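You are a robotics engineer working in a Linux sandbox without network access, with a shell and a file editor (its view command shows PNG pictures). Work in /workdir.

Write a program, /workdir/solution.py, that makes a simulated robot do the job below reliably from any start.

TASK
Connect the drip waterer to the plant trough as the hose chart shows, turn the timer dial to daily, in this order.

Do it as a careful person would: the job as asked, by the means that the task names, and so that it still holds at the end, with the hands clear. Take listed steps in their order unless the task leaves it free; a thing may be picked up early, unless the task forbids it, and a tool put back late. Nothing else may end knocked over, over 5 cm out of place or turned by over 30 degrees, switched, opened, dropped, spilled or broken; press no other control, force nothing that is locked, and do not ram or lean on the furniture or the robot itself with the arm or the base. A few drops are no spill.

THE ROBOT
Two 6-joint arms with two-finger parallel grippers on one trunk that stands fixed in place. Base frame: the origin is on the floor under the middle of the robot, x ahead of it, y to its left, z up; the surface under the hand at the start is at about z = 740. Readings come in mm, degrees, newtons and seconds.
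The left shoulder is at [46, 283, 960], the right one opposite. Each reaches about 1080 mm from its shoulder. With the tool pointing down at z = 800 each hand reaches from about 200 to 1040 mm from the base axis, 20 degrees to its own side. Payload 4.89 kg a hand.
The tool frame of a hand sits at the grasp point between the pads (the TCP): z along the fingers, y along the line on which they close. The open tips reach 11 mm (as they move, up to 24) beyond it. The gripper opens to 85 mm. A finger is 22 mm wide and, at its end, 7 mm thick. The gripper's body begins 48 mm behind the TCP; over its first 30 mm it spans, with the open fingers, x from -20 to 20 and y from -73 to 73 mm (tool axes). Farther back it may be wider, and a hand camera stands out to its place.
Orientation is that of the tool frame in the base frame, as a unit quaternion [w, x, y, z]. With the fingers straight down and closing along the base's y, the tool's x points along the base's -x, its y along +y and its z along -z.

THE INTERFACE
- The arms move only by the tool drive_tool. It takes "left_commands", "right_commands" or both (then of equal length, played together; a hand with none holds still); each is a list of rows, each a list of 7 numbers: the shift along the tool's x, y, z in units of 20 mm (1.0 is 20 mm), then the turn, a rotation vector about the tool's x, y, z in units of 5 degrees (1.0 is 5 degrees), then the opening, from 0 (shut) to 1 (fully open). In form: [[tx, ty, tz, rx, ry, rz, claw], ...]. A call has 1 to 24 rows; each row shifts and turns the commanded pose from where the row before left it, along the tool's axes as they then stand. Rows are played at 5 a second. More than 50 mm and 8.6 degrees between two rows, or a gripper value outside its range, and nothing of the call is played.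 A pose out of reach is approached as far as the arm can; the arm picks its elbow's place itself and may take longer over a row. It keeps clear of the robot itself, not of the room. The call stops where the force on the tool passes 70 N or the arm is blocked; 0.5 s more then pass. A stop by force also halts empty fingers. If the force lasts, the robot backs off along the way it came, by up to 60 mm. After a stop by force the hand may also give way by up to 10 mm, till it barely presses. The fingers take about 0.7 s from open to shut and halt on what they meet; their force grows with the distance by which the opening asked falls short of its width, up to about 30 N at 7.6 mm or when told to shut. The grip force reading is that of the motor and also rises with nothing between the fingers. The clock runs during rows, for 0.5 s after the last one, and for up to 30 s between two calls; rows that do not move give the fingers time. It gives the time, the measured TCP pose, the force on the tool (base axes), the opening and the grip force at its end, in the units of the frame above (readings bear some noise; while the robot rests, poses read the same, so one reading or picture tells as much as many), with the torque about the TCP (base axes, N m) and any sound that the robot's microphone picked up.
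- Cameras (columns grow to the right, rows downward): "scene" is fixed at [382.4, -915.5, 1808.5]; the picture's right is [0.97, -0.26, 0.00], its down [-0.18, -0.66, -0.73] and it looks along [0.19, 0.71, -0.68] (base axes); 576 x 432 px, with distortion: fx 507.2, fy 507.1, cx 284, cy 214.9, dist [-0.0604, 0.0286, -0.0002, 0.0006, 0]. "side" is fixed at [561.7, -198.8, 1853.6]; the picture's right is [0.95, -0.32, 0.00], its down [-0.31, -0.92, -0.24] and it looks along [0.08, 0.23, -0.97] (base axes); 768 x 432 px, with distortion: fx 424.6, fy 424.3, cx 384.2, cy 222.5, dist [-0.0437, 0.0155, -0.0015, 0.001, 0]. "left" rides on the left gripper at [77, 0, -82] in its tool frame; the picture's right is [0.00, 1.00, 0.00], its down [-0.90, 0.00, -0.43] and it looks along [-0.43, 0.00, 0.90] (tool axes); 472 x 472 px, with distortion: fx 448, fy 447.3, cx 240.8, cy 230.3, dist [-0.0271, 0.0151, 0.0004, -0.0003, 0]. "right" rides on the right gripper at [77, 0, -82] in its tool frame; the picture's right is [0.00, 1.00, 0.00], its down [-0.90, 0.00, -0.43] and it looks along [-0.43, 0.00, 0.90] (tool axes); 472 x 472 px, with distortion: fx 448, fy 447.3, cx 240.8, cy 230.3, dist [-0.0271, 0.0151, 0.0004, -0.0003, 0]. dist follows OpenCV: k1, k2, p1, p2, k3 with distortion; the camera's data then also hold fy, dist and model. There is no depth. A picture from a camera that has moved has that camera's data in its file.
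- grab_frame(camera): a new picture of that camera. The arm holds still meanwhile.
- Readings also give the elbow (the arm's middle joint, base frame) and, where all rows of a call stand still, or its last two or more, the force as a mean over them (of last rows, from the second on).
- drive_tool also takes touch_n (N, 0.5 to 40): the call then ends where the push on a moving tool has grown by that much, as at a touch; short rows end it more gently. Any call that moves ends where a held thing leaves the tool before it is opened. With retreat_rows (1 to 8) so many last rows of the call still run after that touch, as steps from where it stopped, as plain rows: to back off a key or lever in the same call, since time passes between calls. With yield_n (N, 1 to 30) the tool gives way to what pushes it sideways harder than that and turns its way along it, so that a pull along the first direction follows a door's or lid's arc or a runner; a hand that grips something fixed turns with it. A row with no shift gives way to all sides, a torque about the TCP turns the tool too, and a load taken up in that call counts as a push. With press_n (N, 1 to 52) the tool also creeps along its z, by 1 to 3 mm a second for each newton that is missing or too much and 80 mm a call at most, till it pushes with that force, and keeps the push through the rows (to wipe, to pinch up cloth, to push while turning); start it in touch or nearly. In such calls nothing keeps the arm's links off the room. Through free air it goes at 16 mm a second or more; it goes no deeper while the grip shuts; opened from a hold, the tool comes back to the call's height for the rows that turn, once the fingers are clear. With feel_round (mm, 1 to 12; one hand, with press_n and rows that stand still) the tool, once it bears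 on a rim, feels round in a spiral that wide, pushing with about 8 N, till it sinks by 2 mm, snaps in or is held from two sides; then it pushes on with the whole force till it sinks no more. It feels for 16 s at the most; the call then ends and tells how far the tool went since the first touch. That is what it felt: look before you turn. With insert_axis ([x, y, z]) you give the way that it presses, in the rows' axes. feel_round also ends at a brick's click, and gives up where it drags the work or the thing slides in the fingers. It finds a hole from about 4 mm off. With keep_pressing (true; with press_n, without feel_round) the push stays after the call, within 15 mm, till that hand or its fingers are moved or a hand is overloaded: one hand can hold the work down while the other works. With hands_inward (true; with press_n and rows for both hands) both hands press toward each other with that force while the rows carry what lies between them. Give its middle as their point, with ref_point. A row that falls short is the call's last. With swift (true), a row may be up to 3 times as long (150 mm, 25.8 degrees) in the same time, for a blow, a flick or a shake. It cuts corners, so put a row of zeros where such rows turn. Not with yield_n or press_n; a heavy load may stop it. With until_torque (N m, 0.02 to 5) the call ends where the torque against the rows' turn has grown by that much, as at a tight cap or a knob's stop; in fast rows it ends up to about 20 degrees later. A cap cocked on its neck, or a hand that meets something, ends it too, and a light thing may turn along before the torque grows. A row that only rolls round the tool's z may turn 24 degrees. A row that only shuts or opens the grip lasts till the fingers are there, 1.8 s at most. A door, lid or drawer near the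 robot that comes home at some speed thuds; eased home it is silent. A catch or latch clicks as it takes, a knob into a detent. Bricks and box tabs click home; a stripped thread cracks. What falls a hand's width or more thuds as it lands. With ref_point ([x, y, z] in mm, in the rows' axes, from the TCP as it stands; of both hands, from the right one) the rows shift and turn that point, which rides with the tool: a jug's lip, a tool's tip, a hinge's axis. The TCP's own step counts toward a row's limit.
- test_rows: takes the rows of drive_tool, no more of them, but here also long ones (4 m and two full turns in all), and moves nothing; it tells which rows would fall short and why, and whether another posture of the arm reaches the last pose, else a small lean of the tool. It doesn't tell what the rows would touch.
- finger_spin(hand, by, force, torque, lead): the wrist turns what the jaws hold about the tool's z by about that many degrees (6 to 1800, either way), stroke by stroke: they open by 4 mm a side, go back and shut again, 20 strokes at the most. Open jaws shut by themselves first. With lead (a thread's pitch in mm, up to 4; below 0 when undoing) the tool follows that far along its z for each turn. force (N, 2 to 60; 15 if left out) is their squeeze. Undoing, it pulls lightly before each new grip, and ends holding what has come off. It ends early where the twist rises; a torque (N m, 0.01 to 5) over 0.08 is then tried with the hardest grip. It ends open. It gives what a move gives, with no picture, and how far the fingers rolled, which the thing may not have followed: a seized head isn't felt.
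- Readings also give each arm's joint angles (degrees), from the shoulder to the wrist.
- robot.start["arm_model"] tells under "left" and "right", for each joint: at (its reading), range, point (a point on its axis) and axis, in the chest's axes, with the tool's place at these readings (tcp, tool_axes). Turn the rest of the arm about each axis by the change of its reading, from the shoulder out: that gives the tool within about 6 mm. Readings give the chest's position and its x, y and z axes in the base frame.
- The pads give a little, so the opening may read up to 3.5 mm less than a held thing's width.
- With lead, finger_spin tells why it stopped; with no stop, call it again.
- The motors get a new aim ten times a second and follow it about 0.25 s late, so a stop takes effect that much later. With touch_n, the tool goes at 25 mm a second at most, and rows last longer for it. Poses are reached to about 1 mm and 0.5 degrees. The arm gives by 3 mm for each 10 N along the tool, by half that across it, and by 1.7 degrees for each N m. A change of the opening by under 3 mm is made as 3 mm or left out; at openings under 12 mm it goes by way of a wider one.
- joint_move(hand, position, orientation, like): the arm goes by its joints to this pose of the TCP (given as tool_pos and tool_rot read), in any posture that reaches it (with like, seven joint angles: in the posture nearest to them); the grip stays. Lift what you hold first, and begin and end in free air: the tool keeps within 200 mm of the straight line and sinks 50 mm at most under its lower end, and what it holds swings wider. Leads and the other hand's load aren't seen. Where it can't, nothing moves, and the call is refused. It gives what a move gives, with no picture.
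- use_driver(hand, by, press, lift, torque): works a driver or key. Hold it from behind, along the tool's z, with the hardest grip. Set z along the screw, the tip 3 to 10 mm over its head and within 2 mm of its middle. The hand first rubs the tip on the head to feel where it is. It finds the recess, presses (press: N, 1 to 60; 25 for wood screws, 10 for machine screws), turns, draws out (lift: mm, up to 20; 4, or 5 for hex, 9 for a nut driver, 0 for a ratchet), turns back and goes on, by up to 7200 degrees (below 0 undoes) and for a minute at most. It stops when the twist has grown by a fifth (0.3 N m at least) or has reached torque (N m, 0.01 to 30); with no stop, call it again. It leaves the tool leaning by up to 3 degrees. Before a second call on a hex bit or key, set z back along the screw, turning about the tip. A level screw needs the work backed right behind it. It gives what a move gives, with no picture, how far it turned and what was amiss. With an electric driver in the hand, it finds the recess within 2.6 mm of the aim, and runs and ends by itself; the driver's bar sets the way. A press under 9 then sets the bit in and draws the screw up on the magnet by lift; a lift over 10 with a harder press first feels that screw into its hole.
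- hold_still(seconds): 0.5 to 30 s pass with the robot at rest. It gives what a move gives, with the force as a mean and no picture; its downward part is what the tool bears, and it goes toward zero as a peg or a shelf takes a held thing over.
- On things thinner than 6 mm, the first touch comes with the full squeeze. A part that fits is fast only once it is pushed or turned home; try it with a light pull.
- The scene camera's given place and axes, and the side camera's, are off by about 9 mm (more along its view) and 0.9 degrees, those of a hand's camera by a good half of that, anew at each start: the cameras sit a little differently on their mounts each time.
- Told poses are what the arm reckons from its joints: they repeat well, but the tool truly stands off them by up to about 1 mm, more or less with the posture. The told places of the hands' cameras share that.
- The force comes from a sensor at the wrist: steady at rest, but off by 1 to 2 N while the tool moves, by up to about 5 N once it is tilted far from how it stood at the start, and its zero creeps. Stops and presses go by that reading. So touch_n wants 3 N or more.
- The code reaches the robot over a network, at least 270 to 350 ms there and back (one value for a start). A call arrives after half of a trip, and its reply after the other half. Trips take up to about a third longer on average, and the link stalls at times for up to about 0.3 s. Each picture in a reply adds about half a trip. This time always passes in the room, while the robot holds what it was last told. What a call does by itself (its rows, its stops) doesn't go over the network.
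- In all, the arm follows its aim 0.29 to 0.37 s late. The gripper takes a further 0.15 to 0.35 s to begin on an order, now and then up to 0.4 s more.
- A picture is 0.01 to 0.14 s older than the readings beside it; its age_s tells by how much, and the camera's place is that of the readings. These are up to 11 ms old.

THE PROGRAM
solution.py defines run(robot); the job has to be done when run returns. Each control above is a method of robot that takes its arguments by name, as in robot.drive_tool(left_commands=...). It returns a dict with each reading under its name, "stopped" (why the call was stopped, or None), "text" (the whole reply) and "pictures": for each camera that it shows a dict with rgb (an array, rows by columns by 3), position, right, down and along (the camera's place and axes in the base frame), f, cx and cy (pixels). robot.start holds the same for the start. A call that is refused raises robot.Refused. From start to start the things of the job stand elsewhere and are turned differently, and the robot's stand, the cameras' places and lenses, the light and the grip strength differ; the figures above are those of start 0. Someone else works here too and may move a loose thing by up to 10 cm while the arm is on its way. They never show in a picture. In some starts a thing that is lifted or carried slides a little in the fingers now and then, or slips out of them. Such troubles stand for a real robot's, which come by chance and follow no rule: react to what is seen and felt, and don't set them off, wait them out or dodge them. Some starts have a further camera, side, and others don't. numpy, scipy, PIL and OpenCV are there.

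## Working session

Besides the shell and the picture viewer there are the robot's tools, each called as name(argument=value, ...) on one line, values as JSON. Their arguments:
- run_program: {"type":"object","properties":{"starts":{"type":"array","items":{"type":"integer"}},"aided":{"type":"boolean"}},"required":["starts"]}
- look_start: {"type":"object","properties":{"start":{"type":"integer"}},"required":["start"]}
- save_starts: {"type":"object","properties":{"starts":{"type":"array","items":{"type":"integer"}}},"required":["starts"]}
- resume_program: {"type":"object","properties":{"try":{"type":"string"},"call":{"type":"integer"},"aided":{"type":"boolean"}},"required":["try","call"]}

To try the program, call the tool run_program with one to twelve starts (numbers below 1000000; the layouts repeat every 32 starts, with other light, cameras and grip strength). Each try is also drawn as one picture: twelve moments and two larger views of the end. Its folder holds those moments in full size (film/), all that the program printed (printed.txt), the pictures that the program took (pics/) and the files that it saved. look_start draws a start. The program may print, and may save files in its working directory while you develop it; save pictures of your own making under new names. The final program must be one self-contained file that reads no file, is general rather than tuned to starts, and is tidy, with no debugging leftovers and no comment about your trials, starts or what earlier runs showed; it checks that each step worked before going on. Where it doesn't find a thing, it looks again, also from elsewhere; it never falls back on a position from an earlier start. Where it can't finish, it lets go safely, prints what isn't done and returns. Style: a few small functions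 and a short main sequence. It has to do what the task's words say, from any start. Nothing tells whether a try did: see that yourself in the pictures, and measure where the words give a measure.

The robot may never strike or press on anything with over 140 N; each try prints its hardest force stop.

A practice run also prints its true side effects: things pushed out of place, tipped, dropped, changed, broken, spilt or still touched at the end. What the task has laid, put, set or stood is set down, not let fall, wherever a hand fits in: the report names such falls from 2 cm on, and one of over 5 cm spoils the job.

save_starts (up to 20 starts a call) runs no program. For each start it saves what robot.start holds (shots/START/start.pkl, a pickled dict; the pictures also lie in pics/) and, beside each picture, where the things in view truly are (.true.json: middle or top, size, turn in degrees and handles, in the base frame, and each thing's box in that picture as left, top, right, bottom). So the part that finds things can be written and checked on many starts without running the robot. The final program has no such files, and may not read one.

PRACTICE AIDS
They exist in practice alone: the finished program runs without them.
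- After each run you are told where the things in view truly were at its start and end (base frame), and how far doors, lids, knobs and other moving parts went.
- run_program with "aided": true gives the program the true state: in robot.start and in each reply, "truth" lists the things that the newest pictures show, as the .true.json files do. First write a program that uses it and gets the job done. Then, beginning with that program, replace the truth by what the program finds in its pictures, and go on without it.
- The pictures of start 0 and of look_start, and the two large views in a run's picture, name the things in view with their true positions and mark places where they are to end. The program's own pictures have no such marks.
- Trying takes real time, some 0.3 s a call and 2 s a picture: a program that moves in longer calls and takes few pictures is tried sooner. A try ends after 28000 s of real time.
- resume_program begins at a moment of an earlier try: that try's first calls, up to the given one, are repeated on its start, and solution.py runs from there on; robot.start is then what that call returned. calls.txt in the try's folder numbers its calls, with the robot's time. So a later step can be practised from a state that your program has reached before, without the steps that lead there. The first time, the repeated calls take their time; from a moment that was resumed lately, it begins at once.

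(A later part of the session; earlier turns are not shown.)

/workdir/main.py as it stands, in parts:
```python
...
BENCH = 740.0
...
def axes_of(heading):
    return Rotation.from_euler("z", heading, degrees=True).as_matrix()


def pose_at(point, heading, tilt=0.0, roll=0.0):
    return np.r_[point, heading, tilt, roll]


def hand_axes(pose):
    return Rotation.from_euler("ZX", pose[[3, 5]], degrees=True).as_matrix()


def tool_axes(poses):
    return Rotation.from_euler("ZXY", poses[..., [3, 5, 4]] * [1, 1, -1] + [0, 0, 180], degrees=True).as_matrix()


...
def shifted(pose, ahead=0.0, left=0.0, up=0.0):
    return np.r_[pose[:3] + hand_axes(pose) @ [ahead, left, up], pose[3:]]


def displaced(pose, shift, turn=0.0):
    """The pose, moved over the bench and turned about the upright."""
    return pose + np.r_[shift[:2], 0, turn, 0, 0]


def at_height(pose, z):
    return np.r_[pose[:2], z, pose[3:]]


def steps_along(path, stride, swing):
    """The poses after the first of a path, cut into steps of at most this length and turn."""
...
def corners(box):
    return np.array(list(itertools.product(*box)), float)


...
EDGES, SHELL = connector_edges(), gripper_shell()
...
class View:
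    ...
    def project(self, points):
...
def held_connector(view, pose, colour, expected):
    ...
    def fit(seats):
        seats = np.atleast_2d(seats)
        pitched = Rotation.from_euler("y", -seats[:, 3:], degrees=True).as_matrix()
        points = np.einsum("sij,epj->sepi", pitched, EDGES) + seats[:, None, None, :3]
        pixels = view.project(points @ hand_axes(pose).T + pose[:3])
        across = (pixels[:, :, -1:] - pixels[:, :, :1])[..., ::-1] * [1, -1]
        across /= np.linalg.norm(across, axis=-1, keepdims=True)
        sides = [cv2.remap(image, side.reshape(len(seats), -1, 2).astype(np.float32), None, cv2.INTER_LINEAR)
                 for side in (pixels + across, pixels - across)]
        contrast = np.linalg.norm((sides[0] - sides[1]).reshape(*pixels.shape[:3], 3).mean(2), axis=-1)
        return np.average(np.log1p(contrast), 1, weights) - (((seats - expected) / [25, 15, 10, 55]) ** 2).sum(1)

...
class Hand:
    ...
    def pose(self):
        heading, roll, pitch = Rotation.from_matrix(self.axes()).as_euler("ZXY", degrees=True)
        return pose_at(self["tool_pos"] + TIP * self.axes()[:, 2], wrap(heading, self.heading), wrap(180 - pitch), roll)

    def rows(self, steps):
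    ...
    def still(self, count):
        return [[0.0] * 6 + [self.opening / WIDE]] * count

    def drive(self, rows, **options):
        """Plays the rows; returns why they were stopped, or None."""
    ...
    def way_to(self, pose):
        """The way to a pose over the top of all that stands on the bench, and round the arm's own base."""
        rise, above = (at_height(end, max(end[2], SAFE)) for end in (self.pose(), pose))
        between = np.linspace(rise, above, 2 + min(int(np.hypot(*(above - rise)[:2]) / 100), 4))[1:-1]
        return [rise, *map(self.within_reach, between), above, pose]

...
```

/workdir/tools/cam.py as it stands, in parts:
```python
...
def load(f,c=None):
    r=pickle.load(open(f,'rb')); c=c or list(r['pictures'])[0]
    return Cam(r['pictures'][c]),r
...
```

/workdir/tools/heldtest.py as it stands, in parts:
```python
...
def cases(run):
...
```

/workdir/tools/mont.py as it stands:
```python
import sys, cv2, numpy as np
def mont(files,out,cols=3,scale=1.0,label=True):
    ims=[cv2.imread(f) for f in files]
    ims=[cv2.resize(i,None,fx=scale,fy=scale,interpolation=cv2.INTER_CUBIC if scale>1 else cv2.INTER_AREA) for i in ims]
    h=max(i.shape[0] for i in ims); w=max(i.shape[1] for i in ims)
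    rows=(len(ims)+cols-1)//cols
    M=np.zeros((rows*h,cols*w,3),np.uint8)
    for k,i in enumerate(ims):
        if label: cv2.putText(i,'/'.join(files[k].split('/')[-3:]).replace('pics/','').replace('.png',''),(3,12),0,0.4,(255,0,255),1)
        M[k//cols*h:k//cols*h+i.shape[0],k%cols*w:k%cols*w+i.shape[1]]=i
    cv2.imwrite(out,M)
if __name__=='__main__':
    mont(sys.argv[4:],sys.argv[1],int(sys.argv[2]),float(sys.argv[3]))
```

View /workdir/view/a.png

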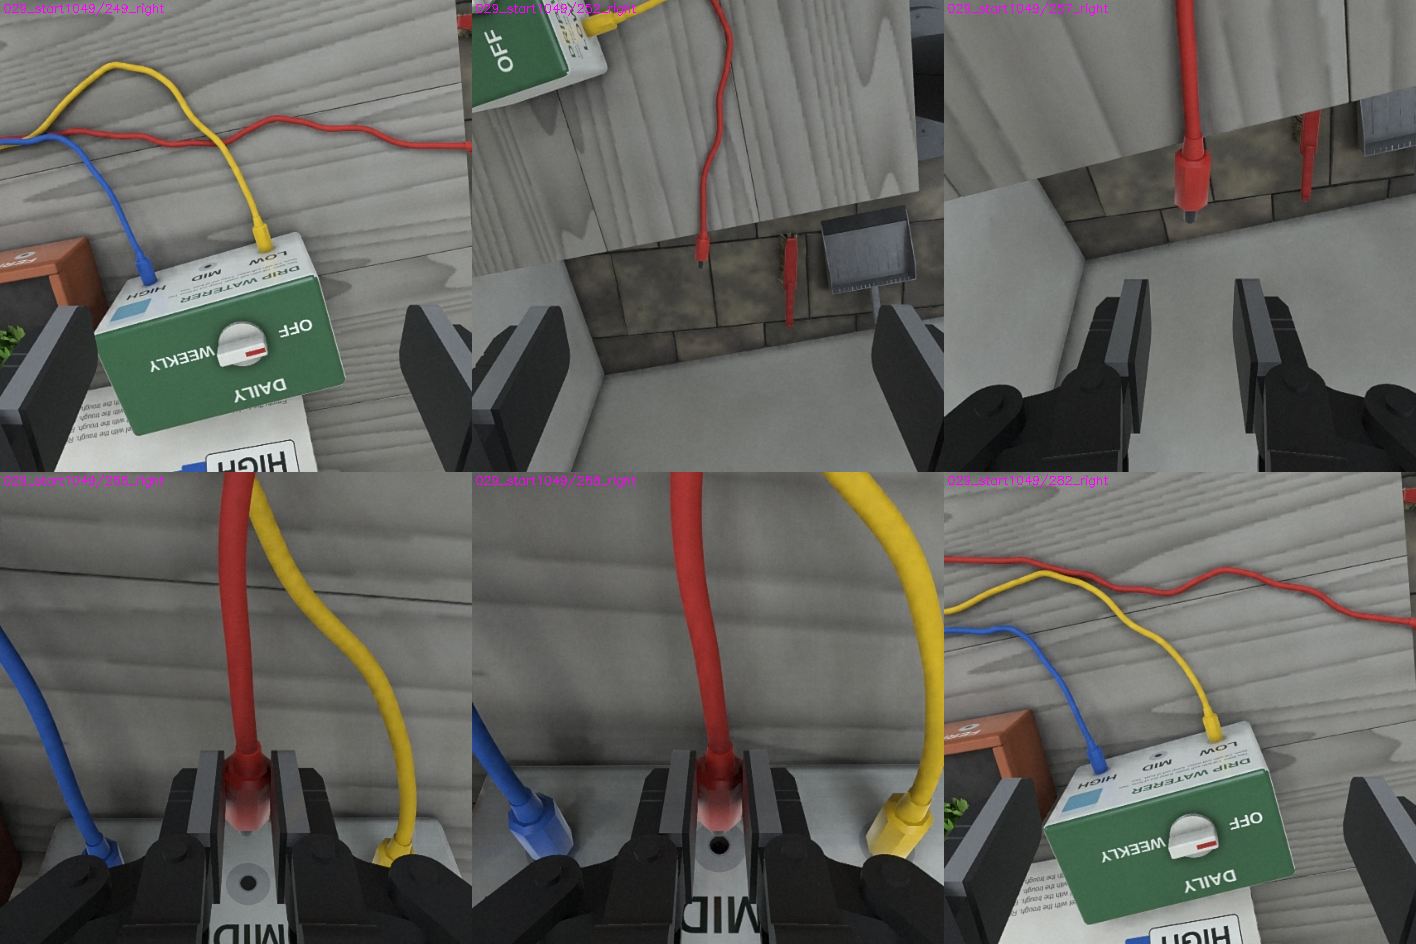

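```bash
cd /workdir && cat tools/mkresume.py; cat tools/b1.py; cat > /tmp/b2.py <<'EOF'
    hand = hands[1]
    def tr(tag):
        v = hand.robot.grab_frame(camera="right")
        print(tag, hand.pose().round(1), hand['wrist_force'], hand['grip_width'])
        for t in v.get("truth", []):
            if 'red' in str(t.get('name')) or 'waterer' in str(t.get('name')): print('   ', str(t)[:420])
    tr('start')
    hand.opening = 0.0
    start = hand.pose()
    for k in range(4):
        hand.drive(hand.rows(steps_along([hand.pose(), shifted(start, 3*(k+1))], 1.2, 7.0)), touch_n=19)
        tr('push %d' % k)
    hand.drive(hand.rows(steps_along([hand.pose(), shifted(start, -13)], 4, 7.0)))
    print(hand.reading['text'])
    tr('back')
EOF
```

```text
"""usage: mkresume.py RUN [body-file]: solution.py that goes on from a moment of RUN with its calibration"""
import sys,re,pickle,numpy as np
run=sys.argv[1]; txt=open(f'/workdir/runs/{run}/log.txt').read()
cal={m[0]:[float(x) for x in m[1].split()] for m in re.findall(r'CALIB (\w+) \[([^\]]*)\]',txt)}
body=open(sys.argv[2]).read() if len(sys.argv)>2 else '''
    for device in (waterer, trough, waterer):
        repeat(24, connect, hands, device, devices)
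    repeat(6, set_dial, hands, waterer, devices)
'''
am=pickle.load(open('/workdir/shots/0/start.pkl','rb'))
src=open('/workdir/main.py').read()+f'''

def run(robot):
    np.set_printoptions(precision=2, suppress=True, linewidth=200)
    hands = []
    reading = robot.hold_still(seconds=0.5)
    for side, cal in {cal!r}.items():
        hand = Hand.__new__(Hand); hand.robot, hand.side, hand.reading = robot, side, reading
        hand.base = np.array([60.0, 420.0 if side == 'left' else -420.0]); hand.mount = np.array(cal[:6])
        hand.heading = 0.0; hand.heading = hand.pose()[3]; hand.opening = float(min(hand['grip_width'], 85)); hand.origin = hand.pose(); hand.idle = False
        if hand['grip_force'] > 8: hand.opening = 0.0
        hands.append(hand)
    devices = waterer, trough = make_devices()
    waterer.place, trough.place = np.array({cal['left'][6:]}), np.array({cal['right'][6:]}); trough.outward = -1.0
'''+body
open('/workdir/solution.py','w').write(src)
    waterer.clicked = {'yellow', 'red'}
    def dbg(*a):
        with open('log.txt', 'a') as f: __builtins__['print'](*a, file=f) if isinstance(__builtins__, dict) else __builtins__.print(*a, file=f)
    globals()['print'] = dbg
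    for device in (waterer, trough, waterer):
        repeat(24, connect, hands, device, devices)
```

```bash
cd /workdir && python3 tools/mkresume.py 029_start1049 /tmp/b2.py
```

```text
(no output)
```

resume_program(try="029_start1049", call=227, aided=true)

```text
start 1049: the program ran to its end; ended at 582 s after 12 calls; force stops 0; side effects: drip red hose a is still touched; picture: runs/030_start1049/film.png
truly, at the start (base frame, mm): yellow hose middle [430.0, -302.0, 744.0]; yellow connector middle [472.0, -16.0, 747.0], turned -19.0 degrees; yellow connector middle [389.0, -587.0, 747.0], turned -16.0 degrees; red hose middle [386.0, -361.0, 744.0]; red connector middle [431.0, -76.0, 747.0], turned -13.0 degrees; red connector middle [342.0, -646.0, 747.0], turned -16.0 degrees; blue hose middle [480.0, -449.0, 744.0]; blue connector middle [481.0, -161.0, 747.0], turned -12.0 degrees; blue connector middle [489.0, -737.0, 747.0], turned -9.0 degrees; timer dial middle [603.0, -207.0, 879.0], turned to 0.0 degrees (shut 0.0, open 180.0); plant trough middle [566.0, -511.0, 815.0], turned -91.0 degrees
truly, at the end (base frame, mm): yellow hose middle [414.0, -371.0, 750.0]; yellow connector middle [557.0, -173.0, 778.0], turned 125.0 degrees; yellow connector middle [415.0, -648.0, 747.0], turned 4.0 degrees; red hose middle [351.0, -388.0, 749.0]; red connector middle [532.0, -237.0, 773.0], turned -175.0 degrees; red connector middle [347.0, -646.0, 747.0], turned 20.0 degrees; blue hose middle [450.0, -484.0, 750.0]; blue connector middle [568.0, -296.0, 778.0], turned 96.0 degrees; blue connector middle [530.0, -735.0, 748.0], turned 35.0 degrees; timer dial middle [614.0, -206.0, 879.0], turned to 0.0 degrees (shut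 0.0, open 180.0); drip waterer middle [629.0, -228.0, 805.0], turned -85.0 degrees; plant trough middle [566.0, -511.0, 815.0], turned -91.0 degrees; hose chart middle [797.0, -375.0, 873.0], turned -89.0 degrees
truly, parts that move: timer dial turns from 0 (shut) to 180 (open) degrees: 0 at the start, 0 to 0 on the way, 0 at the end; kit box lid flap turns from 90 (shut) to 0 (open) degrees: 0 at the start, 0 to 0 on the way, 0 at the end; kit box lid turns from 90 (shut) to 0 (open) degrees: 0 at the start, 0 to 0 on the way, 0 at the end; kit box right lid wing turns from 90 (shut) to 0 (open) degrees: 0 at the start, 0 to 0 on the way, 0 at the end; kit box left lid wing turns from 90 (shut) to 0 (open) degrees: 0 at the start, 0 to 0 on the way, 0 at the end
ot_top_z': [765.0, 781.0]}
    {'name': 'red connector', 'centre': [347.0, -645.0, 747.0], 'size': [15.0, 15.0, 49.0], 'yaw': 18.0, 'tilt': 90, 'foot_top_z': [740.0, 755.0]}
    {'name': 'drip waterer', 'centre': [627.0, -228.0, 805.0], 'size': [200.0, 110.0, 130.0], 'yaw': -85.0, 'tilt': 0, 'foot_top_z': [740.0, 870.0]}
push 3 [ 538.9 -236.5  772.9    5.1   21.4   -0.3] [-16.2   0.    4. ] 14.7
    {'name': 'red hose', 'centre': [360.0, -389.0, 749.0], 'corners': [[308.0, -552.0, 743.0], [339.0, -624.0, 747.0], [527.0, -238.0, 772.0], [422.0, -252.0, 757.0]], 'top_z': 772.0}
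    {'name': 'red connector', 'centre': [550.0, -236.0, 773.0], 'size': [15.0, 15.0, 49.0], 'yaw': -165.0, 'tilt': 92, 'foot_top_z': [764.0, 781.0]}
    {'name': 'red connector', 'centre': [347.0, -645.0, 747.0], 'size': [15.0, 15.0, 49.0], 'yaw': 18.0, 'tilt': 90, 'foot_top_z': [740.0, 755.0]}
    {'name': 'drip waterer', 'centre': [629.0, -228.0, 805.0], 'size': [200.0, 110.0, 130.0], 'yaw': -85.0, 'tilt': 0, 'foot_top_z': [740.0, 870.0]}
clock: 581.1
left_tool_pos: [320.3, 639.0, 1183.6]
left_tool_rot: [0.002, -0.343, 0.939, -0.001]
left_wrist_force: [0.1, -0.8, -0.7]
left_ft_torque: [0.12, 0.02, 0.0]
left_grip_width: 24.5
left_grip_force: 0.1
left_joint angles: [-63.4, -23.9, 0.0, 102.6, 78.7, 89.8, -23.3]
left_elbow: [-10.9, 263.0, 1349.0]
right_tool_pos: [511.5, -238.8, 795.2]
right_tool_rot: [0.192, -0.044, 0.98, 0.003]
right_wrist_force: [2.9, 1.3, 1.8]
right_ft_torque: [-0.14, 0.51, -0.03]
right_grip_width: 14.7
right_grip_force: 40.0
right_joint angles: [6.5, 22.2, 0.0, 139.2, 183.4, 91.2, 1.1]
right_elbow: [219.1, -395.1, 1352.9]
right joints allow a turn about the tool's z of: [170.0, -170.0]
chest position: [0.0, 0.1, 960.0]
chest axes: [[1.0, 0.0, 0.0], [0.0, 1.0, 0.0], [0.0, 0.0, 1.0]]
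back [ 520.5 -238.3  773.     5.    22.1   -0.6] [2.9 1.3 1.8] 14.7
    {'name': 'red hose', 'centre': [351.0, -388.0, 749.0], 'corners': [[313.0, -566.0, 743.0], [338.0, -625.0, 747.0], [509.0, -239.0, 772.0], [396.0, -250.0, 754.0]], 'top_z': 772.0}
    {'name': 'red connector', 'centre': [532.0, -237.0, 773.0], 'size': [15.0, 15.0, 49.0], 'yaw': -175.0, 'tilt': 93, 'foot_top_z': [764.0, 782.0]}
    {'name': 'red connector', 'centre': [347.0, -646.0, 747.0], 'size': [15.0, 15.0, 49.0], 'yaw': 20.0, 'tilt': 90, 'foot_top_z': [740.0, 755.0]}
    {'name': 'drip waterer', 'centre': [629.0, -228.0, 805.0], 'size': [200.0, 110.0, 130.0], 'yaw': -85.0, 'tilt': 0, 'foot_top_z': [740.0, 870.0]}
```

```bash
cd /workdir && grep -v "red hose" runs/030_start1049/printed.txt | grep -v "347.0, -64" | cut -c1-190 | head -20;  P=runs/030_start1049/pics; ls $P | tail -20; ls runs/029_start1049/pics/24[09]_right.png;  python3 - <<'EOF'
import cv2,glob,numpy as np
fs=['/workdir/runs/029_start1049/pics/238_right.png','/workdir/runs/029_start1049/pics/240_right.png']+sorted(glob.glob('/workdir/runs/030_start1049/pics/*_right.png'))[-6:-2]
print(fs)
ims=[cv2.resize(cv2.imread(f)[250:472,170:320],None,fx=3,fy=3,interpolation=cv2.INTER_CUBIC) for f in fs]
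cv2.imwrite('/workdir/view/a.png',np.vstack([np.hstack(ims[:3]),np.hstack(ims[3:])]))
EOF
```

```text
start [ 526.7 -237.5  773.     5.2   21.2   -0.3] [-14.3  -1.1   2. ] 14.7
    {'name': 'red connector', 'centre': [539.0, -237.0, 773.0], 'size': [15.0, 15.0, 49.0], 'yaw': -153.0, 'tilt': 92, 'foot_top_z': [765.0, 781.0]}
    {'name': 'drip waterer', 'centre': [618.0, -229.0, 805.0], 'size': [200.0, 110.0, 130.0], 'yaw': -85.0, 'tilt': 0, 'foot_top_z': [740.0, 870.0]}
push 0 [ 528.  -237.   772.6    5.2   20.9   -0.3] [-21.4  -1.9   2. ] 14.7
    {'name': 'red connector', 'centre': [540.0, -236.0, 772.0], 'size': [15.0, 15.0, 49.0], 'yaw': -162.0, 'tilt': 93, 'foot_top_z': [764.0, 781.0]}
    {'name': 'drip waterer', 'centre': [619.0, -229.0, 805.0], 'size': [200.0, 110.0, 130.0], 'yaw': -85.0, 'tilt': 0, 'foot_top_z': [740.0, 870.0]}
push 1 [ 532.1 -236.5  773.2    5.3   21.3    0.1] [-23.   -1.9   2.6] 14.7
    {'name': 'red connector', 'centre': [543.0, -236.0, 773.0], 'size': [15.0, 15.0, 49.0], 'yaw': -147.0, 'tilt': 91, 'foot_top_z': [765.0, 781.0]}
    {'name': 'drip waterer', 'centre': [622.0, -229.0, 805.0], 'size': [200.0, 110.0, 130.0], 'yaw': -85.0, 'tilt': 0, 'foot_top_z': [740.0, 870.0]}
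push 2 [ 537.2 -236.5  773.7    5.3   21.5   -0.2] [-17.5  -1.2   3.5] 14.7
    {'name': 'red connector', 'centre': [548.0, -236.0, 773.0], 'size': [15.0, 15.0, 49.0], 'yaw': -150.0, 'tilt': 91, 'foot_top_z': [765.0, 781.0]}
    {'name': 'drip waterer', 'centre': [627.0, -228.0, 805.0], 'size': [200.0, 110.0, 130.0], 'yaw': -85.0, 'tilt': 0, 'foot_top_z': [740.0, 870.0]}
push 3 [ 538.9 -236.5  772.9    5.1   21.4   -0.3] [-16.2   0.    4. ] 14.7
    {'name': 'red connector', 'centre': [550.0, -236.0, 773.0], 'size': [15.0, 15.0, 49.0], 'yaw': -165.0, 'tilt': 92, 'foot_top_z': [764.0, 781.0]}
    {'name': 'drip waterer', 'centre': [629.0, -228.0, 805.0], 'size': [200.0, 110.0, 130.0], 'yaw': -85.0, 'tilt': 0, 'foot_top_z': [740.0, 870.0]}
clock: 581.1
left_tool_pos: [320.3, 639.0, 1183.6]
left_tool_rot: [0.002, -0.343, 0.939, -0.001]
left_wrist_force: [0.1, -0.8, -0.7]
left_ft_torque: [0.12, 0.02, 0.0]
272_right.json
272_right.png
274_right.json
274_right.png
276_right.json
276_right.png
278_right.json
278_right.png
280_right.json
280_right.png
283_right.json
283_right.png
runs/029_start1049/pics/240_right.png
runs/029_start1049/pics/249_right.png
['/workdir/runs/029_start1049/pics/238_right.png', '/workdir/runs/029_start1049/pics/240_right.png', '/workdir/runs/030_start1049/pics/272_right.png', '/workdir/runs/030_start1049/pics/274_right.png', '/workdir/runs/030_start1049/pics/276_right.png', '/workdir/runs/030_start1049/pics/278_right.png']
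```

View /workdir/view/a.png

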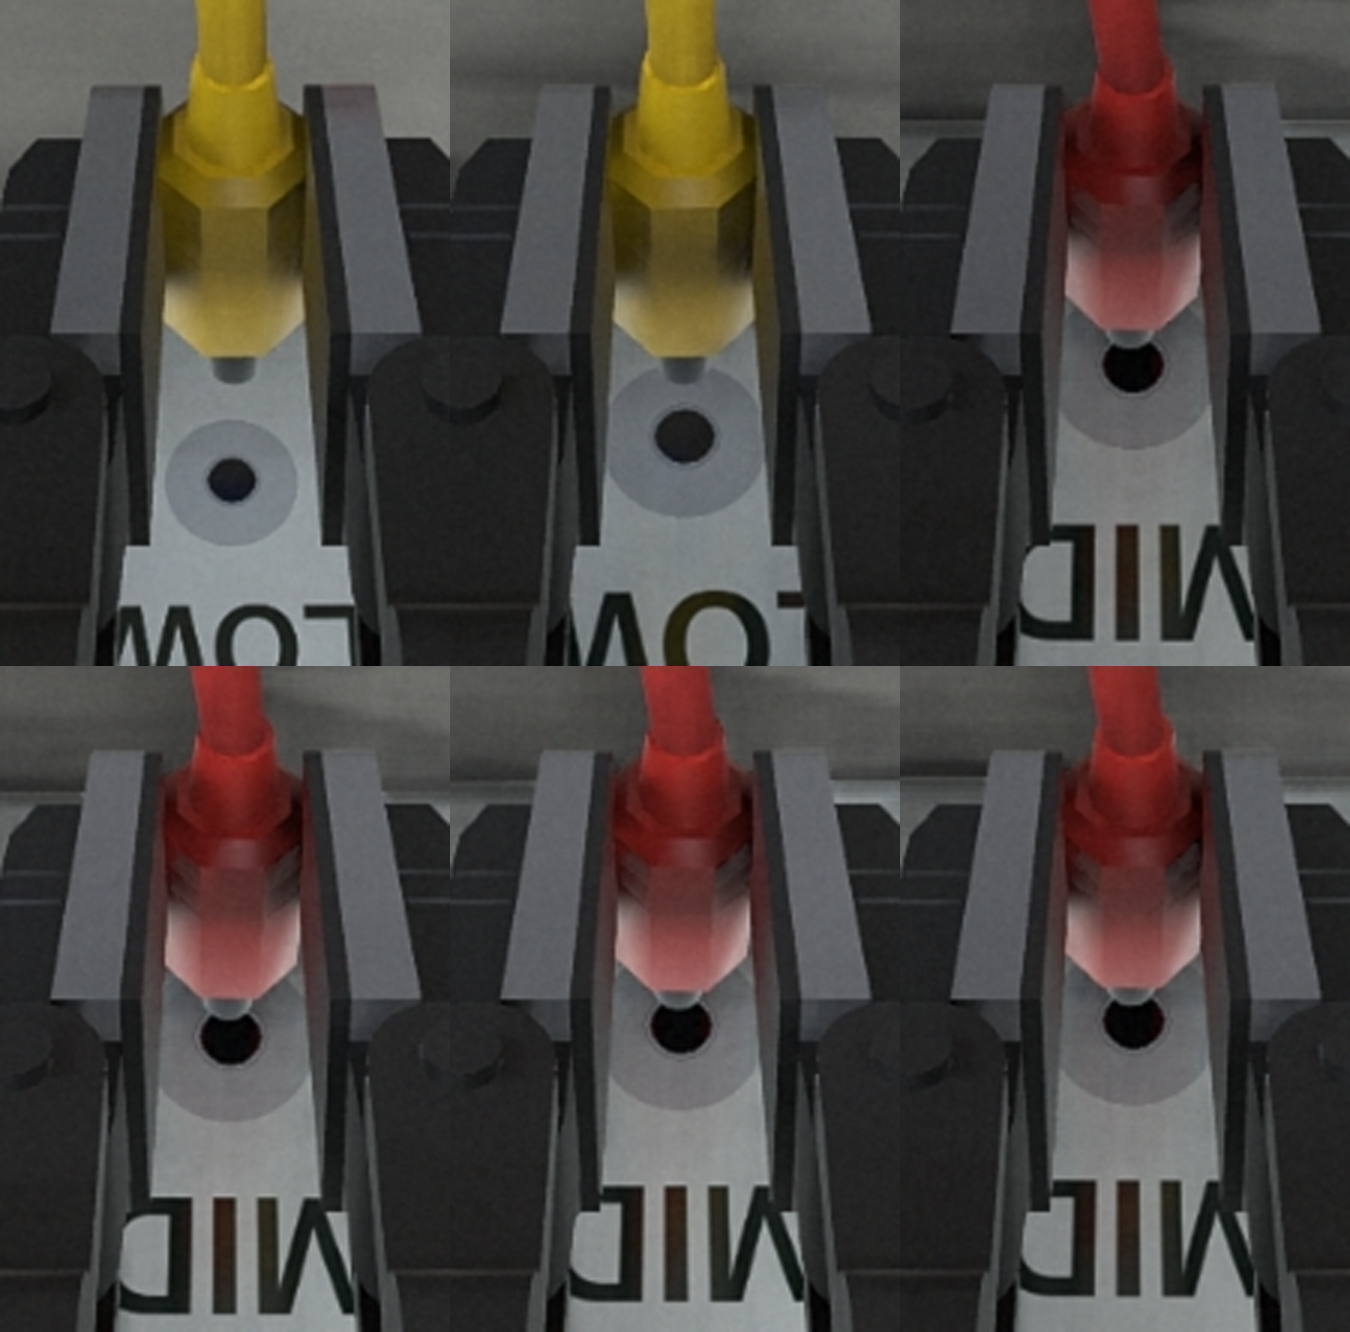

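```bash
cd /workdir && cat tools/heldtest.py | head -70; cat tools/pics.py; cat runs/029_start1049/pics/266_right.json | head -c 900
```

```text
import sys,re,glob,io,contextlib; sys.path[:0]=['.','tools']
import main
from main import *; from pics import pic
np.set_printoptions(precision=1,suppress=True,linewidth=170)
def pose_of(p):
    R=np.array([p['right'],p['down'],p['along']]); c,s=np.cos(np.radians(25.5)),np.sin(np.radians(25.5))
    y=R[0]; z=c*R[2]-s*R[1]; x=np.cross(y,z)
    tcp=np.array(p['position'])-77*x+82*z
    h,r,pt=Rotation.from_matrix(np.c_[x,y,z]).as_euler('ZXY',degrees=True)
    return pose_at(tcp+24*z,h,wrap(180-pt),r)
def cases(run):
    t=open(f'runs/{run}/printed.txt').read()
    cal={m[0]:np.array([float(x) for x in m[1].split()]) for m in re.findall(r'CALIB (\w+) \[([^\]]*)\]',t)}
    held=re.findall(r'held (\w+) expected \[([^\]]*)\] seat \[([^\]]*)\] ([\d.]+)',t)
    out=[]
    for f in sorted(glob.glob(f'runs/{run}/pics/*_left.png')+glob.glob(f'runs/{run}/pics/*_right.png')):
        p=pic(f); pose=pose_of(p)
        if pose[2]<795: out.append((f,p,pose,cal[f.split('_')[-1][:-4]][:6]))
    assert len(out)==len(held),(run,len(out),len(held))
    return [(f,View(p,m,0),pose,h[0],np.array(h[1].split(),float),np.array(h[2].split(),float),float(h[3])) for (f,p,pose,m),h in zip(out,held)]
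if __name__=='__main__':
  for run in sys.argv[1:]:
    for f,v,pose,c,exp,seat,sc in cases(run):
        b=io.StringIO()
        with contextlib.redirect_stdout(b):
            try: r=held_connector(v,pose,c,exp)
            except Trouble: r=None
        if r is None or np.abs(r-seat)[:3].max()>0.5 or abs(r[3]-seat[3])>1.5: print(f[5:], 'was',seat,sc,'now',b.getvalue().strip())
import json,cv2,numpy as np
def pic(f):
    p=json.load(open(f.replace('.png','.json'))); p['rgb']=cv2.imread(f)[...,::-1].copy(); return p
{"position": [371.8, -253.3, 871.6], "right": [-0.0898, 0.9959, -0.0007], "down": [0.7591, 0.0688, 0.6473], "along": [0.6448, 0.0576, -0.7622], "f": 448.0, "cx": 240.8, "cy": 230.3, "fy": 447.3, "dist": [-0.0271, 0.0151, 0.0004, -0.0003, 0], "model": "radial", "age_s": 0.105}
```

```bash
cd /workdir && sed -i "s#t=open(f'runs/{run}/printed.txt').read()#t=open(f'runs/{run}/log.txt').read()#" tools/heldtest.py && cat > tools/heldset.py <<'EOF'
import sys,glob,pickle; sys.path[:0]=['.','tools']
from heldtest import *
out=[]
for d in sorted(glob.glob('runs/02[0-9]_start*')):
    run=d[5:]
    try:
        for f,v,pose,c,exp,seat,sc in cases(run): out.append((f,v,pose,c,exp,seat,sc))
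    except Exception as e: print('skip',run,str(e)[:80])
print(len(out)); pickle.dump(out,open('/tmp/held.pkl','wb'))
EOF
python3 tools/heldset.py; nproc
```

```text
skip 020_start25 [Errno 2] No such file or directory: 'runs/020_start25/log.txt'
skip 021_start33 [Errno 2] No such file or directory: 'runs/021_start33/log.txt'
skip 021_start34 [Errno 2] No such file or directory: 'runs/021_start34/log.txt'
skip 021_start39 [Errno 2] No such file or directory: 'runs/021_start39/log.txt'
skip 021_start45 [Errno 2] No such file or directory: 'runs/021_start45/log.txt'
skip 021_start57 [Errno 2] No such file or directory: 'runs/021_start57/log.txt'
skip 021_start60 [Errno 2] No such file or directory: 'runs/021_start60/log.txt'
skip 024_start53 ('024_start53', 14, 12)
skip 025_start800009 ('025_start800009', 13, 12)
skip 026_start160000 [Errno 2] No such file or directory: 'runs/026_start160000/log.txt'
skip 027_start800009 [Errno 2] No such file or directory: 'runs/027_start800009/log.txt'
skip 028_start160000 'left'
skip 029_start1046 ('029_start1046', 5, 4)
629
2
```

```bash
cd /workdir && cat > tools/heldprof.py <<'EOF'
import sys,pickle; sys.path[:0]=['.','tools']
from main import *
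np.set_printoptions(precision=2,suppress=True,linewidth=200)
data=pickle.load(open('/tmp/held.pkl','rb'))
def maker(view,pose):
    image = cv2.GaussianBlur(np.sqrt(view.picture["rgb"].astype(np.float32)), (0, 0), 0.6)
    weights = np.r_[[0.5] * 3, [1.5] * 3, np.ones(len(EDGES) - 6)]
    def fit(seats):
        seats = np.atleast_2d(seats)
        pitched = Rotation.from_euler("y", -seats[:, 3:], degrees=True).as_matrix()
        points = np.einsum("sij,epj->sepi", pitched, EDGES) + seats[:, None, None, :3]
        pixels = view.project(points @ hand_axes(pose).T + pose[:3])
        across = (pixels[:, :, -1:] - pixels[:, :, :1])[..., ::-1] * [1, -1]
        across /= np.linalg.norm(across, axis=-1, keepdims=True)
        sides = [cv2.remap(image, side.reshape(len(seats), -1, 2).astype(np.float32), None, cv2.INTER_LINEAR)
                 for side in (pixels + across, pixels - across)]
        contrast = np.linalg.norm((sides[0] - sides[1]).reshape(*pixels.shape[:3], 3).mean(2), axis=-1)
        return np.average(np.log1p(contrast), 1, weights)
    return fit
def profile(view,pose,seat,ts=(-12,-8,-4,0,4,8,12,16)):
    fit=maker(view,pose)
    cam=(view.place-pose[:3])@hand_axes(pose)
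    ray=seat[:3]+[0,0,5]-cam; ray/=np.linalg.norm(ray)
    n=np.cross(ray,[0,1,0]); n/=np.linalg.norm(n)
    out=[]
    for t in ts:
        g=corners([np.arange(-2,2.1,0.2),np.arange(-0.6,0.7,0.3),np.arange(-8,9,1.5)])
        seats=np.c_[seat[:3]+t*ray+g[:,:1]*n+g[:,1:2]*[0,1,0], seat[3]+g[:,2]]
        s=fit(seats); k=s.argmax(); out.append((s[k],seats[k]))
    return out
if __name__=='__main__':
    sel=[d for d in data if '1049' in d[0]]+data[::25]
    for f,v,pose,c,exp,seat,sc in sel:
        o=profile(v,pose,seat); b=max(o,key=lambda x:x[0])
        print(f[5:].replace('/pics',''),c[0],seat,np.array([x[0] for x in o]),b[1].round(1))
EOF
python3 tools/heldprof.py
```

```text
029_start1049/167_right.png b [ 4.8 -1.1  4.   0.3] [0.64 0.65 0.66 0.65 0.6  0.56 0.54 0.52] [ 2.2 -0.5  7.2 -0.2]
029_start1049/169_right.png b [ 5.1 -1.   3.9  0.6] [0.66 0.67 0.68 0.65 0.6  0.54 0.53 0.51] [ 2.4 -0.4  6.9 -1.4]
029_start1049/238_right.png y [ 4.4 -0.9  4.3  0.4] [0.84 0.85 0.82 0.8  0.75 0.72 0.69 0.69] [-1.4 -0.3  9.9 -1.6]
029_start1049/240_right.png y [ 4.5 -1.5  4.3  0.5] [0.66 0.66 0.65 0.62 0.63 0.6  0.57 0.56] [-1.5 -0.8  9.7 -1.5]
029_start1049/266_right.png r [ 1.7 -1.4  3.5 -7.9] [0.58 0.6  0.58 0.56 0.53 0.54 0.54 0.54] [ -4.2  -0.7   9.  -11.4]
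029_start1049/268_right.png r [ 1.4 -1.2  3.9  0.5] [0.69 0.71 0.72 0.68 0.65 0.62 0.6  0.61] [-1.5 -0.6  6.9  0. ]
029_start1049/300_right.png r [ 1.7 -1.3  3.7 -5.5] [0.59 0.61 0.61 0.62 0.61 0.6  0.59 0.58] [ 1.9 -0.7  4.  -7.5]
029_start1049/302_right.png r [ 1.8 -1.   3.8  0.1] [0.67 0.67 0.66 0.65 0.64 0.6  0.58 0.57] [-4.6 -0.4  8.7 -1.9]
022_start36/083_right.png b [ 2.8  0.8  3.  -0.4] [0.64 0.68 0.69 0.67 0.7  0.67 0.63 0.56] [6.5 0.3 1.3 0.6]
022_start38/068_left.png y [ 1.8  0.9  4.4 -0. ] [0.78 0.84 0.94 0.97 0.94 0.87 0.87 0.83] [ 1.7  0.6  4.2 -0.5]
022_start42/121_left.png r [ 3.2 -0.8  4.2  0.4] [0.67 0.71 0.7  0.71 0.69 0.68 0.66 0.64] [ 3.  -0.8  3.9 -0.1]
022_start46/096_left.png r [ 4.4 -0.3  3.7  0.4] [0.61 0.61 0.62 0.63 0.66 0.65 0.63 0.62] [ 7.5 -0.4  1.2  1.4]
022_start49/162_right.png y [ 4.   0.   3.9 -0.3] [0.9  0.93 0.94 0.89 0.91 0.88 0.82 0.76] [ 0.8 -0.   6.3 -0.8]
022_start64/162_left.png b [ 2.   0.7  3.3 -0.4] [0.61 0.64 0.65 0.67 0.66 0.63 0.58 0.55] [ 2.1  0.7  3.5 -0.9]
023_start40/092_right.png r [ 3.3 -0.7  3.5  0.1] [0.75 0.75 0.74 0.74 0.76 0.77 0.73 0.65] [10.1 -1.2 -0.7  2.6]
023_start51/117_left.png y [1.5 1.  3.9 0.2] [0.87 0.89 0.91 0.91 0.91 0.92 0.86 0.78] [ 8.4  1.3 -0.2  2.7]
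023_start53/481_right.png b [ 4.1  1.5  3.6 -0. ] [0.71 0.73 0.7  0.68 0.68 0.66 0.63 0.6 ] [-2.   0.5  8.9 -2. ]
023_start59/159_right.png y [4.9 0.2 3.4 0.2] [0.83 0.86 0.85 0.85 0.86 0.85 0.81 0.76] [ 8.5 -0.   1.6  1.2]
023_start62/164_right.png y [6.2 0.1 3.6 0.3] [0.96 0.97 0.97 0.94 0.91 0.91 0.91 0.88] [-0.4  0.3  8.2 -0.2]
023_start96/278_right.png y [2.9 0.1 2.4 0.8] [0.94 0.94 0.97 0.99 0.98 0.96 0.93 0.82] [ 3.7 -0.2  3.5  0.3]
024_start35/244_right.png b [1.9 0.5 3.9 0.4] [0.78 0.81 0.81 0.82 0.84 0.84 0.78 0.68] [ 6.2 -0.1  3.1  1.4]
024_start48/204_right.png b [ 2.3 -0.1  3.7  1.3] [0.75 0.78 0.79 0.75 0.67 0.59 0.53 0.52] [ 0.3  0.3  7.7 -0.7]
024_start55/222_right.png y [ 1.5 -0.1  1.9  0.6] [0.82 0.89 0.87 0.85 0.82 0.85 0.83 0.77] [-5.2 -0.6  6.5 -1.4]
024_start85/087_left.png b [ 3.1 -1.   3.7 -0. ] [0.61 0.67 0.69 0.69 0.71 0.66 0.64 0.59] [ 6.5 -0.6  1.5  1. ]
025_start160000/160_left.png y [2.7 0.5 3.4 0.1] [0.79 0.79 0.77 0.76 0.77 0.76 0.72 0.67] [-3.8  0.3  8.  -1.9]
025_start32002/198_right.png b [ 1.8 -0.5  3.5  0.6] [0.75 0.78 0.8  0.8  0.82 0.83 0.77 0.67] [9.3 0.  0.2 3.1]
025_start480010/247_right.png y [ 3.6 -0.1  4.7  5.2] [1.01 1.07 1.1  1.08 1.07 1.04 0.98 0.93] [ 0.7 -0.   7.5  4.7]
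025_start640026/257_right.png b [ 2.3 -0.1  3.8 -0.4] [0.83 0.91 0.94 0.88 0.89 0.88 0.83 0.76] [-0.5  0.3  6.8 -0.9]
025_start960029/362_right.png y [ 4.9  1.7  3.6 -0.2] [0.79 0.82 0.76 0.71 0.68 0.7  0.69 0.68] [-1.1  0.8  9.  -2.2]
029_start1026/143_left.png r [ 2.5 -0.6  3.7 -0.1] [0.65 0.69 0.72 0.71 0.71 0.7  0.66 0.59] [-0.7 -0.5  6.1 -0.6]
029_start1030/177_left.png y [ 2.  -0.4  3.9  0.4] [0.89 0.92 0.89 0.89 0.88 0.85 0.81 0.76] [-4.6 -0.8  8.4 -1.6]
029_start1035/173_left.png y [3.9 0.4 3.5 0.7] [0.92 0.94 0.93 0.93 0.94 0.91 0.86 0.81] [6.9 0.1 0.8 1.7]
029_start1040/190_left.png b [ 3.2 -0.7  3.6  0.1] [0.76 0.77 0.77 0.78 0.79 0.78 0.75 0.7 ] [ 6.6 -0.1  1.5  1.1]
029_start1049/266_right.png r [ 1.7 -1.4  3.5 -7.9] [0.58 0.6  0.58 0.56 0.53 0.54 0.54 0.54] [ -4.2  -0.7   9.  -11.4]
```

```bash
cd /workdir && sed -n 190,212p runs/029_start1049/calls.txt | tr '\n' ';'; cat > /tmp/b2.py <<'EOF'
    hand = hands[1]
    hand.opening = 0.0
    start = hand.pose()
    ax = axes_of(start[3])
    step = hand.rows(np.array([shifted(start, 1.5)]))
    for k in range(14):
        hand.drive(step + hand.still(2))
        print(round(1.5 * (k + 1), 1), ((hand.pose() - start)[:3] @ ax).round(1), (hand['wrist_force'] @ ax).round(1), hand.reading.get('heard'))
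EOF
python3 tools/mkresume.py 029_start1049 /tmp/b2.py
```

```text
190 471.6 s grab_frame;191 473.6 s drive_tool;192 476.8 s drive_tool;193 478.0 s drive_tool;194 479.8 s drive_tool;195 487.9 s drive_tool;196 495.1 s drive_tool;197 496.3 s drive_tool;198 496.6 s grab_frame;199 499.5 s drive_tool;200 499.8 s grab_frame;201 502.3 s drive_tool;202 507.1 s drive_tool;203 508.9 s drive_tool;204 510.7 s drive_tool;205 513.1 s drive_tool;206 513.4 s test_rows;207 516.0 s drive_tool;208 516.4 s grab_frame;209 516.9 s test_rows;210 520.9 s drive_tool;211 521.2 s grab_frame;212 524.0 s drive_tool;
```

resume_program(try="029_start1049", call=201)

```text
start 1049: the program ran to its end; ended at 526 s after 15 calls; force stops 0; side effects: drip yellow hose a is still touched; picture: runs/031_start1049/film.png
truly, at the start (base frame, mm): yellow hose middle [430.0, -302.0, 744.0]; yellow connector middle [472.0, -16.0, 747.0], turned -19.0 degrees; yellow connector middle [389.0, -587.0, 747.0], turned -16.0 degrees; red hose middle [386.0, -361.0, 744.0]; red connector middle [431.0, -76.0, 747.0], turned -13.0 degrees; red connector middle [342.0, -646.0, 747.0], turned -16.0 degrees; blue hose middle [480.0, -449.0, 744.0]; blue connector middle [481.0, -161.0, 747.0], turned -12.0 degrees; blue connector middle [489.0, -737.0, 747.0], turned -9.0 degrees; timer dial middle [603.0, -207.0, 879.0], turned to 0.0 degrees (shut 0.0, open 180.0); plant trough middle [566.0, -511.0, 815.0], turned -91.0 degrees
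truly, at the end (base frame, mm): yellow hose middle [408.0, -348.0, 752.0]; yellow connector middle [546.0, -174.0, 778.0], turned 25.0 degrees; yellow connector middle [401.0, -618.0, 748.0], turned -5.0 degrees; red hose middle [437.0, -212.0, 743.0]; red connector middle [506.0, 68.0, 742.0], turned 79.0 degrees; red connector middle [388.0, -496.0, 747.0], turned -14.0 degrees; blue hose middle [444.0, -485.0, 753.0]; blue connector middle [557.0, -297.0, 778.0], turned 96.0 degrees; blue connector middle [529.0, -736.0, 748.0], turned 35.0 degrees; timer dial middle [603.0, -207.0, 879.0], turned to 0.0 degrees (shut 0.0, open 180.0); drip waterer middle [618.0, -229.0, 805.0], turned -85.0 degrees; hose chart middle [797.0, -375.0, 873.0], turned -89.0 degrees; plant trough middle [566.0, -511.0, 815.0], turned -91.0 degrees
truly, parts that move: timer dial turns from 0 (shut) to 180 (open) degrees: 0 at the start, 0 to 0 on the way, 0 at the end; kit box lid flap turns from 90 (shut) to 0 (open) degrees: 0 at the start, 0 to 0 on the way, 0 at the end; kit box lid turns from 90 (shut) to 0 (open) degrees: 0 at the start, 0 to 0 on the way, 0 at the end; kit box right lid wing turns from 90 (shut) to 0 (open) degrees: 0 at the start, 0 to 0 on the way, 0 at the end; kit box left lid wing turns from 90 (shut) to 0 (open) degrees: 0 at the start, 0 to 0 on the way, 0 at the end
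1.5 [1.5 0.4 0.2] [1.4 1.6 0.6] None
3.0 [ 2.9 -0.2  0.3] [1.5 0.6 2.8] None
4.5 [ 3.7 -0.4  0.3] [-0.8  0.5  1.8] None
6.0 [ 5.1 -0.3  0.6] [-3.2  0.6  2.6] None
7.5 [ 7.5 -0.1  0.4] [0.9 0.6 1.4] None
9.0 [ 7.8 -0.2  0.5] [-2.1 -0.   2.1] None
10.5 [ 8.5 -0.3  0.3] [-4.5 -0.7  2.1] None
12.0 [ 9.4 -0.2  0.5] [-6.9  0.2  2.9] None
13.5 [ 9.9 -0.1  0.5] [-9.7 -1.   3.8] None
15.0 [10.1 -0.2  0.5] [-12.1   0.2   4.3] None
16.5 [14.3 -0.3  0.2] [-6.2  0.1  3.8] snap
18.0 [14.3 -0.3  0.3] [-8.6  0.7  3. ] None
19.5 [14.3 -0.3  0.4] [-13.2   0.3   3.8] None
21.0 [14.4 -0.3  0.4] [-19.5   0.    6.9] None
```

```bash
cd /workdir && cat runs/031_start1049/printed.txt | head -20; cat runs/02[2-9]*/log.txt | grep PUSH | awk '{print $4, $5, ($0 ~ /snap/) ? "snap" : "none"}' | sort | uniq -c; cat runs/02[2-9]*/log.txt | grep PUSH | grep -v snap | cut -c1-140 | head -20
```

```text
1.5 [1.5 0.4 0.2] [1.4 1.6 0.6] None
3.0 [ 2.9 -0.2  0.3] [1.5 0.6 2.8] None
4.5 [ 3.7 -0.4  0.3] [-0.8  0.5  1.8] None
6.0 [ 5.1 -0.3  0.6] [-3.2  0.6  2.6] None
7.5 [ 7.5 -0.1  0.4] [0.9 0.6 1.4] None
9.0 [ 7.8 -0.2  0.5] [-2.1 -0.   2.1] None
10.5 [ 8.5 -0.3  0.3] [-4.5 -0.7  2.1] None
12.0 [ 9.4 -0.2  0.5] [-6.9  0.2  2.9] None
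13.5 [ 9.9 -0.1  0.5] [-9.7 -1.   3.8] None
15.0 [10.1 -0.2  0.5] [-12.1   0.2   4.3] None
16.5 [14.3 -0.3  0.2] [-6.2  0.1  3.8] snap
18.0 [14.3 -0.3  0.3] [-8.6  0.7  3. ] None
19.5 [14.3 -0.3  0.4] [-13.2   0.3   3.8] None
21.0 [14.4 -0.3  0.4] [-19.5   0.    6.9] None
      4 0 19 none
    320 0 19 snap
      1 0 21 snap
   PUSH blue trough 0 19 tilt [28.6  0.2] went 14.5 None [14.5 -0.5 -1. ] [-0.7  0.5 -0.8]
   PUSH blue waterer 0 19 tilt [ 22.7 -42.2] went 17.0 None [17.  -0.8  0. ] [-5.7 -8.  -2.5]
   PUSH red waterer 0 19 tilt [21.2 -0.3] went 20.4 None [20.4  0.4  0.6] [-15.8  -0.4   1.5]
   PUSH red waterer 0 19 tilt [19.9 -0.1] went 17.8 None [17.8  0.5  0.2] [-18.9  -1.5   3.3]
```

```bash
cd /workdir && ls runs/029_start1025/film | head -20; awk '$2>160 && $2<184' runs/029_start1025/calls.txt | tr '\n' ';'; grep -n -E "meet|SHIFT|PLUG|Trying" runs/029_start1046/log.txt | cut -c1-190 | awk '/meet/{n++} n<4' | tail -12
```

```text
00_0s.png
01_22s.png
02_42s.png
03_67s.png
04_88s.png
05_108s.png
06_133s.png
07_163s.png
08_192s.png
09_226s.png
10_266s.png
11_299s.png
68 162.9 s drive_tool;69 167.9 s drive_tool;70 169.7 s drive_tool;71 172.3 s drive_tool;72 173.9 s drive_tool;73 175.2 s drive_tool;74 176.4 s drive_tool;75 177.8 s drive_tool;76 179.0 s drive_tool;77 180.2 s drive_tool;78 181.9 s drive_tool;79 183.4 s drive_tool;158:   PLUG yellow left goal [-90.  62.  51.] [15.  0.]
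160:Trying again: the yellow connector does not lie free where it was seen.
168:   PLUG yellow left goal [-58.  62.  38.] [15.  0.]
170:Trying again: the yellow connector does not lie free where it was seen.
178:   test right [319. 323. 890. -58.   0.   0.] row 4: the arm would meet the other arm; short by 44.0 mm and 34.0 deg
179:   test right [319. 323. 890. 122.   0.   0.] row 2: the arm would meet the other arm; short by 30.0 mm and 1.0 degr
180:   test right [319. 323. 895. -58.  25.   0.] row 3: the arm would meet the other arm; short by 11.0 mm and 8.0 degr
181:   SHIFT yellow right [338. 334. 745. 137.  25.   0.] 0 0   [315. 312. 745. 122.  25.   0.] end [338. 334. 137.] 
183:Trying again: the yellow hose does not lie free where it was seen.
191:   SHIFT yellow right [369. 309. 740. -38.   0.   0.] 40 0   [346. 287. 740. -53.   0.   0.] end [338. 334. 138.] 
203:   SHIFT yellow right [317. 314. 740. 129.   0.   0.] 0 0   [340. 336. 740. 129.   0.   0.] end [317. 314. 129.] 
215:   SHIFT yellow right [336. 335. 740. 130.   0.   0.] 0 0   [313. 313. 740. 130.   0.   0.] end [336. 335. 130.] 
```

```bash
cd /workdir && python3 tools/mont.py view/a.png 2 1.0 runs/029_start1025/film/07_163s.png runs/029_start1025/film/09_226s.png; python3 - <<'EOF'
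import pickle,numpy as np
np.set_printoptions(precision=1,suppress=True)
am=pickle.load(open('/workdir/shots/0/start.pkl','rb'))['arm_model']
for s in ('left',):
    print({k:v for k,v in am[s].items()})
EOF
```

```text
{'at': [6.03, -2.34, 0.0, 78.98, 76.68, 90.0, 6.01], 'range': [[-170.0, 170.0], [-95.0, 112.0], [0.0, 0.0], [2.0, 164.0], [-66.0, 273.0], [-170.0, 170.0], [-175.0, 175.0]], 'point': [[60.0, 420.0, 0.0], [45.5, 282.8, 0.0], [45.5, 282.8, 0.0], [42.0, 414.9, 424.6], [421.3, 374.8, 515.2], [408.0, 248.5, 515.2], [507.5, 238.0, 415.3]], 'axis': [[0.0, 0.0, -1.0], [0.105, 0.9945, 0.0], [0.0, 0.0, 0.0], [0.105, 0.9945, 0.0], [-0.105, -0.9945, 0.0], [0.9945, -0.105, 0.0007], [-0.0007, 0.0, 1.0]], 'slides': [False, False, False, False, False, False, False], 'tcp': [507.6, 238.0, 273.2], 'tool_axes': [[-1.0, 0.0003, -0.0007], [0.0003, 1.0, 0.0], [0.0007, 0.0, -1.0]]}
```

View /workdir/view/a.png

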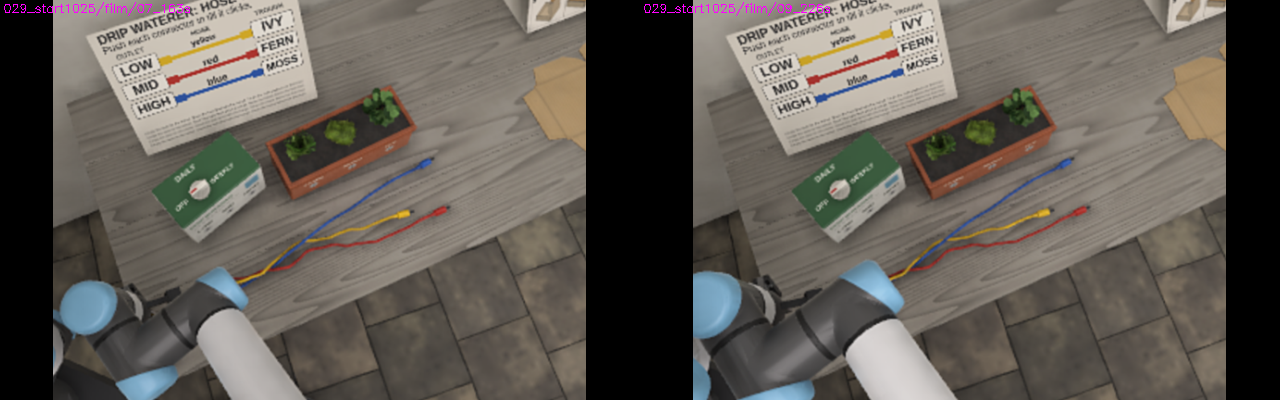

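```bash
cd /workdir && cat > /tmp/b2.py <<'EOF'
    left, right = hands
    right.heading = 130.0
    print(left.pose().round(), right.pose().round(), left['joint angles'], right['joint angles'], left['elbow'], right['elbow'])
    def test(tag, hand, *path):
        steps = steps_along([hand.pose(), *path], 900.0, 60.0)
        reply = robot.test_rows(**{f"{hand.side}_commands": hand.rows(steps)})
        print(tag, reply['text'][:200].replace('\n', ' '))
    park = shifted(pose_at([*right.base, BENCH + 420], -10), 340)
    p = right.pose()
    test('park', right, *right.way_to(park))
    for name, d in (('x', [100, 0]), ('-y', [0, -150]), ('x-y', [100, -100])):
        test(name, right, displaced(p, np.array(d)))
        test(name + ' then park', right, displaced(p, np.array(d)), park)
    test('turn', right, displaced(p, np.zeros(2), -130))
    test('up', right, at_height(p, 1160))
    test('no turn', right, np.r_[park[:3], p[3:]])
    test('left 40', left, *left.way_to(shifted(pose_at([*left.base, BENCH + 420], 40), 340)))
    test('left 90', left, *left.way_to(shifted(pose_at([*left.base, BENCH + 420], 90), 340)))
    try:
        r = robot.joint_move(hand='right', position=(park[:3] + [0, 0, 24]).tolist(), orientation=np.roll(Rotation.from_matrix(tool_axes(park)).as_quat(), 1).tolist())
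        print(r['text'][:700])
    except robot.Refused as e:
        print('refused', e)
EOF
python3 tools/mkresume.py 029_start1025 /tmp/b2.py
```

```text
(no output)
```

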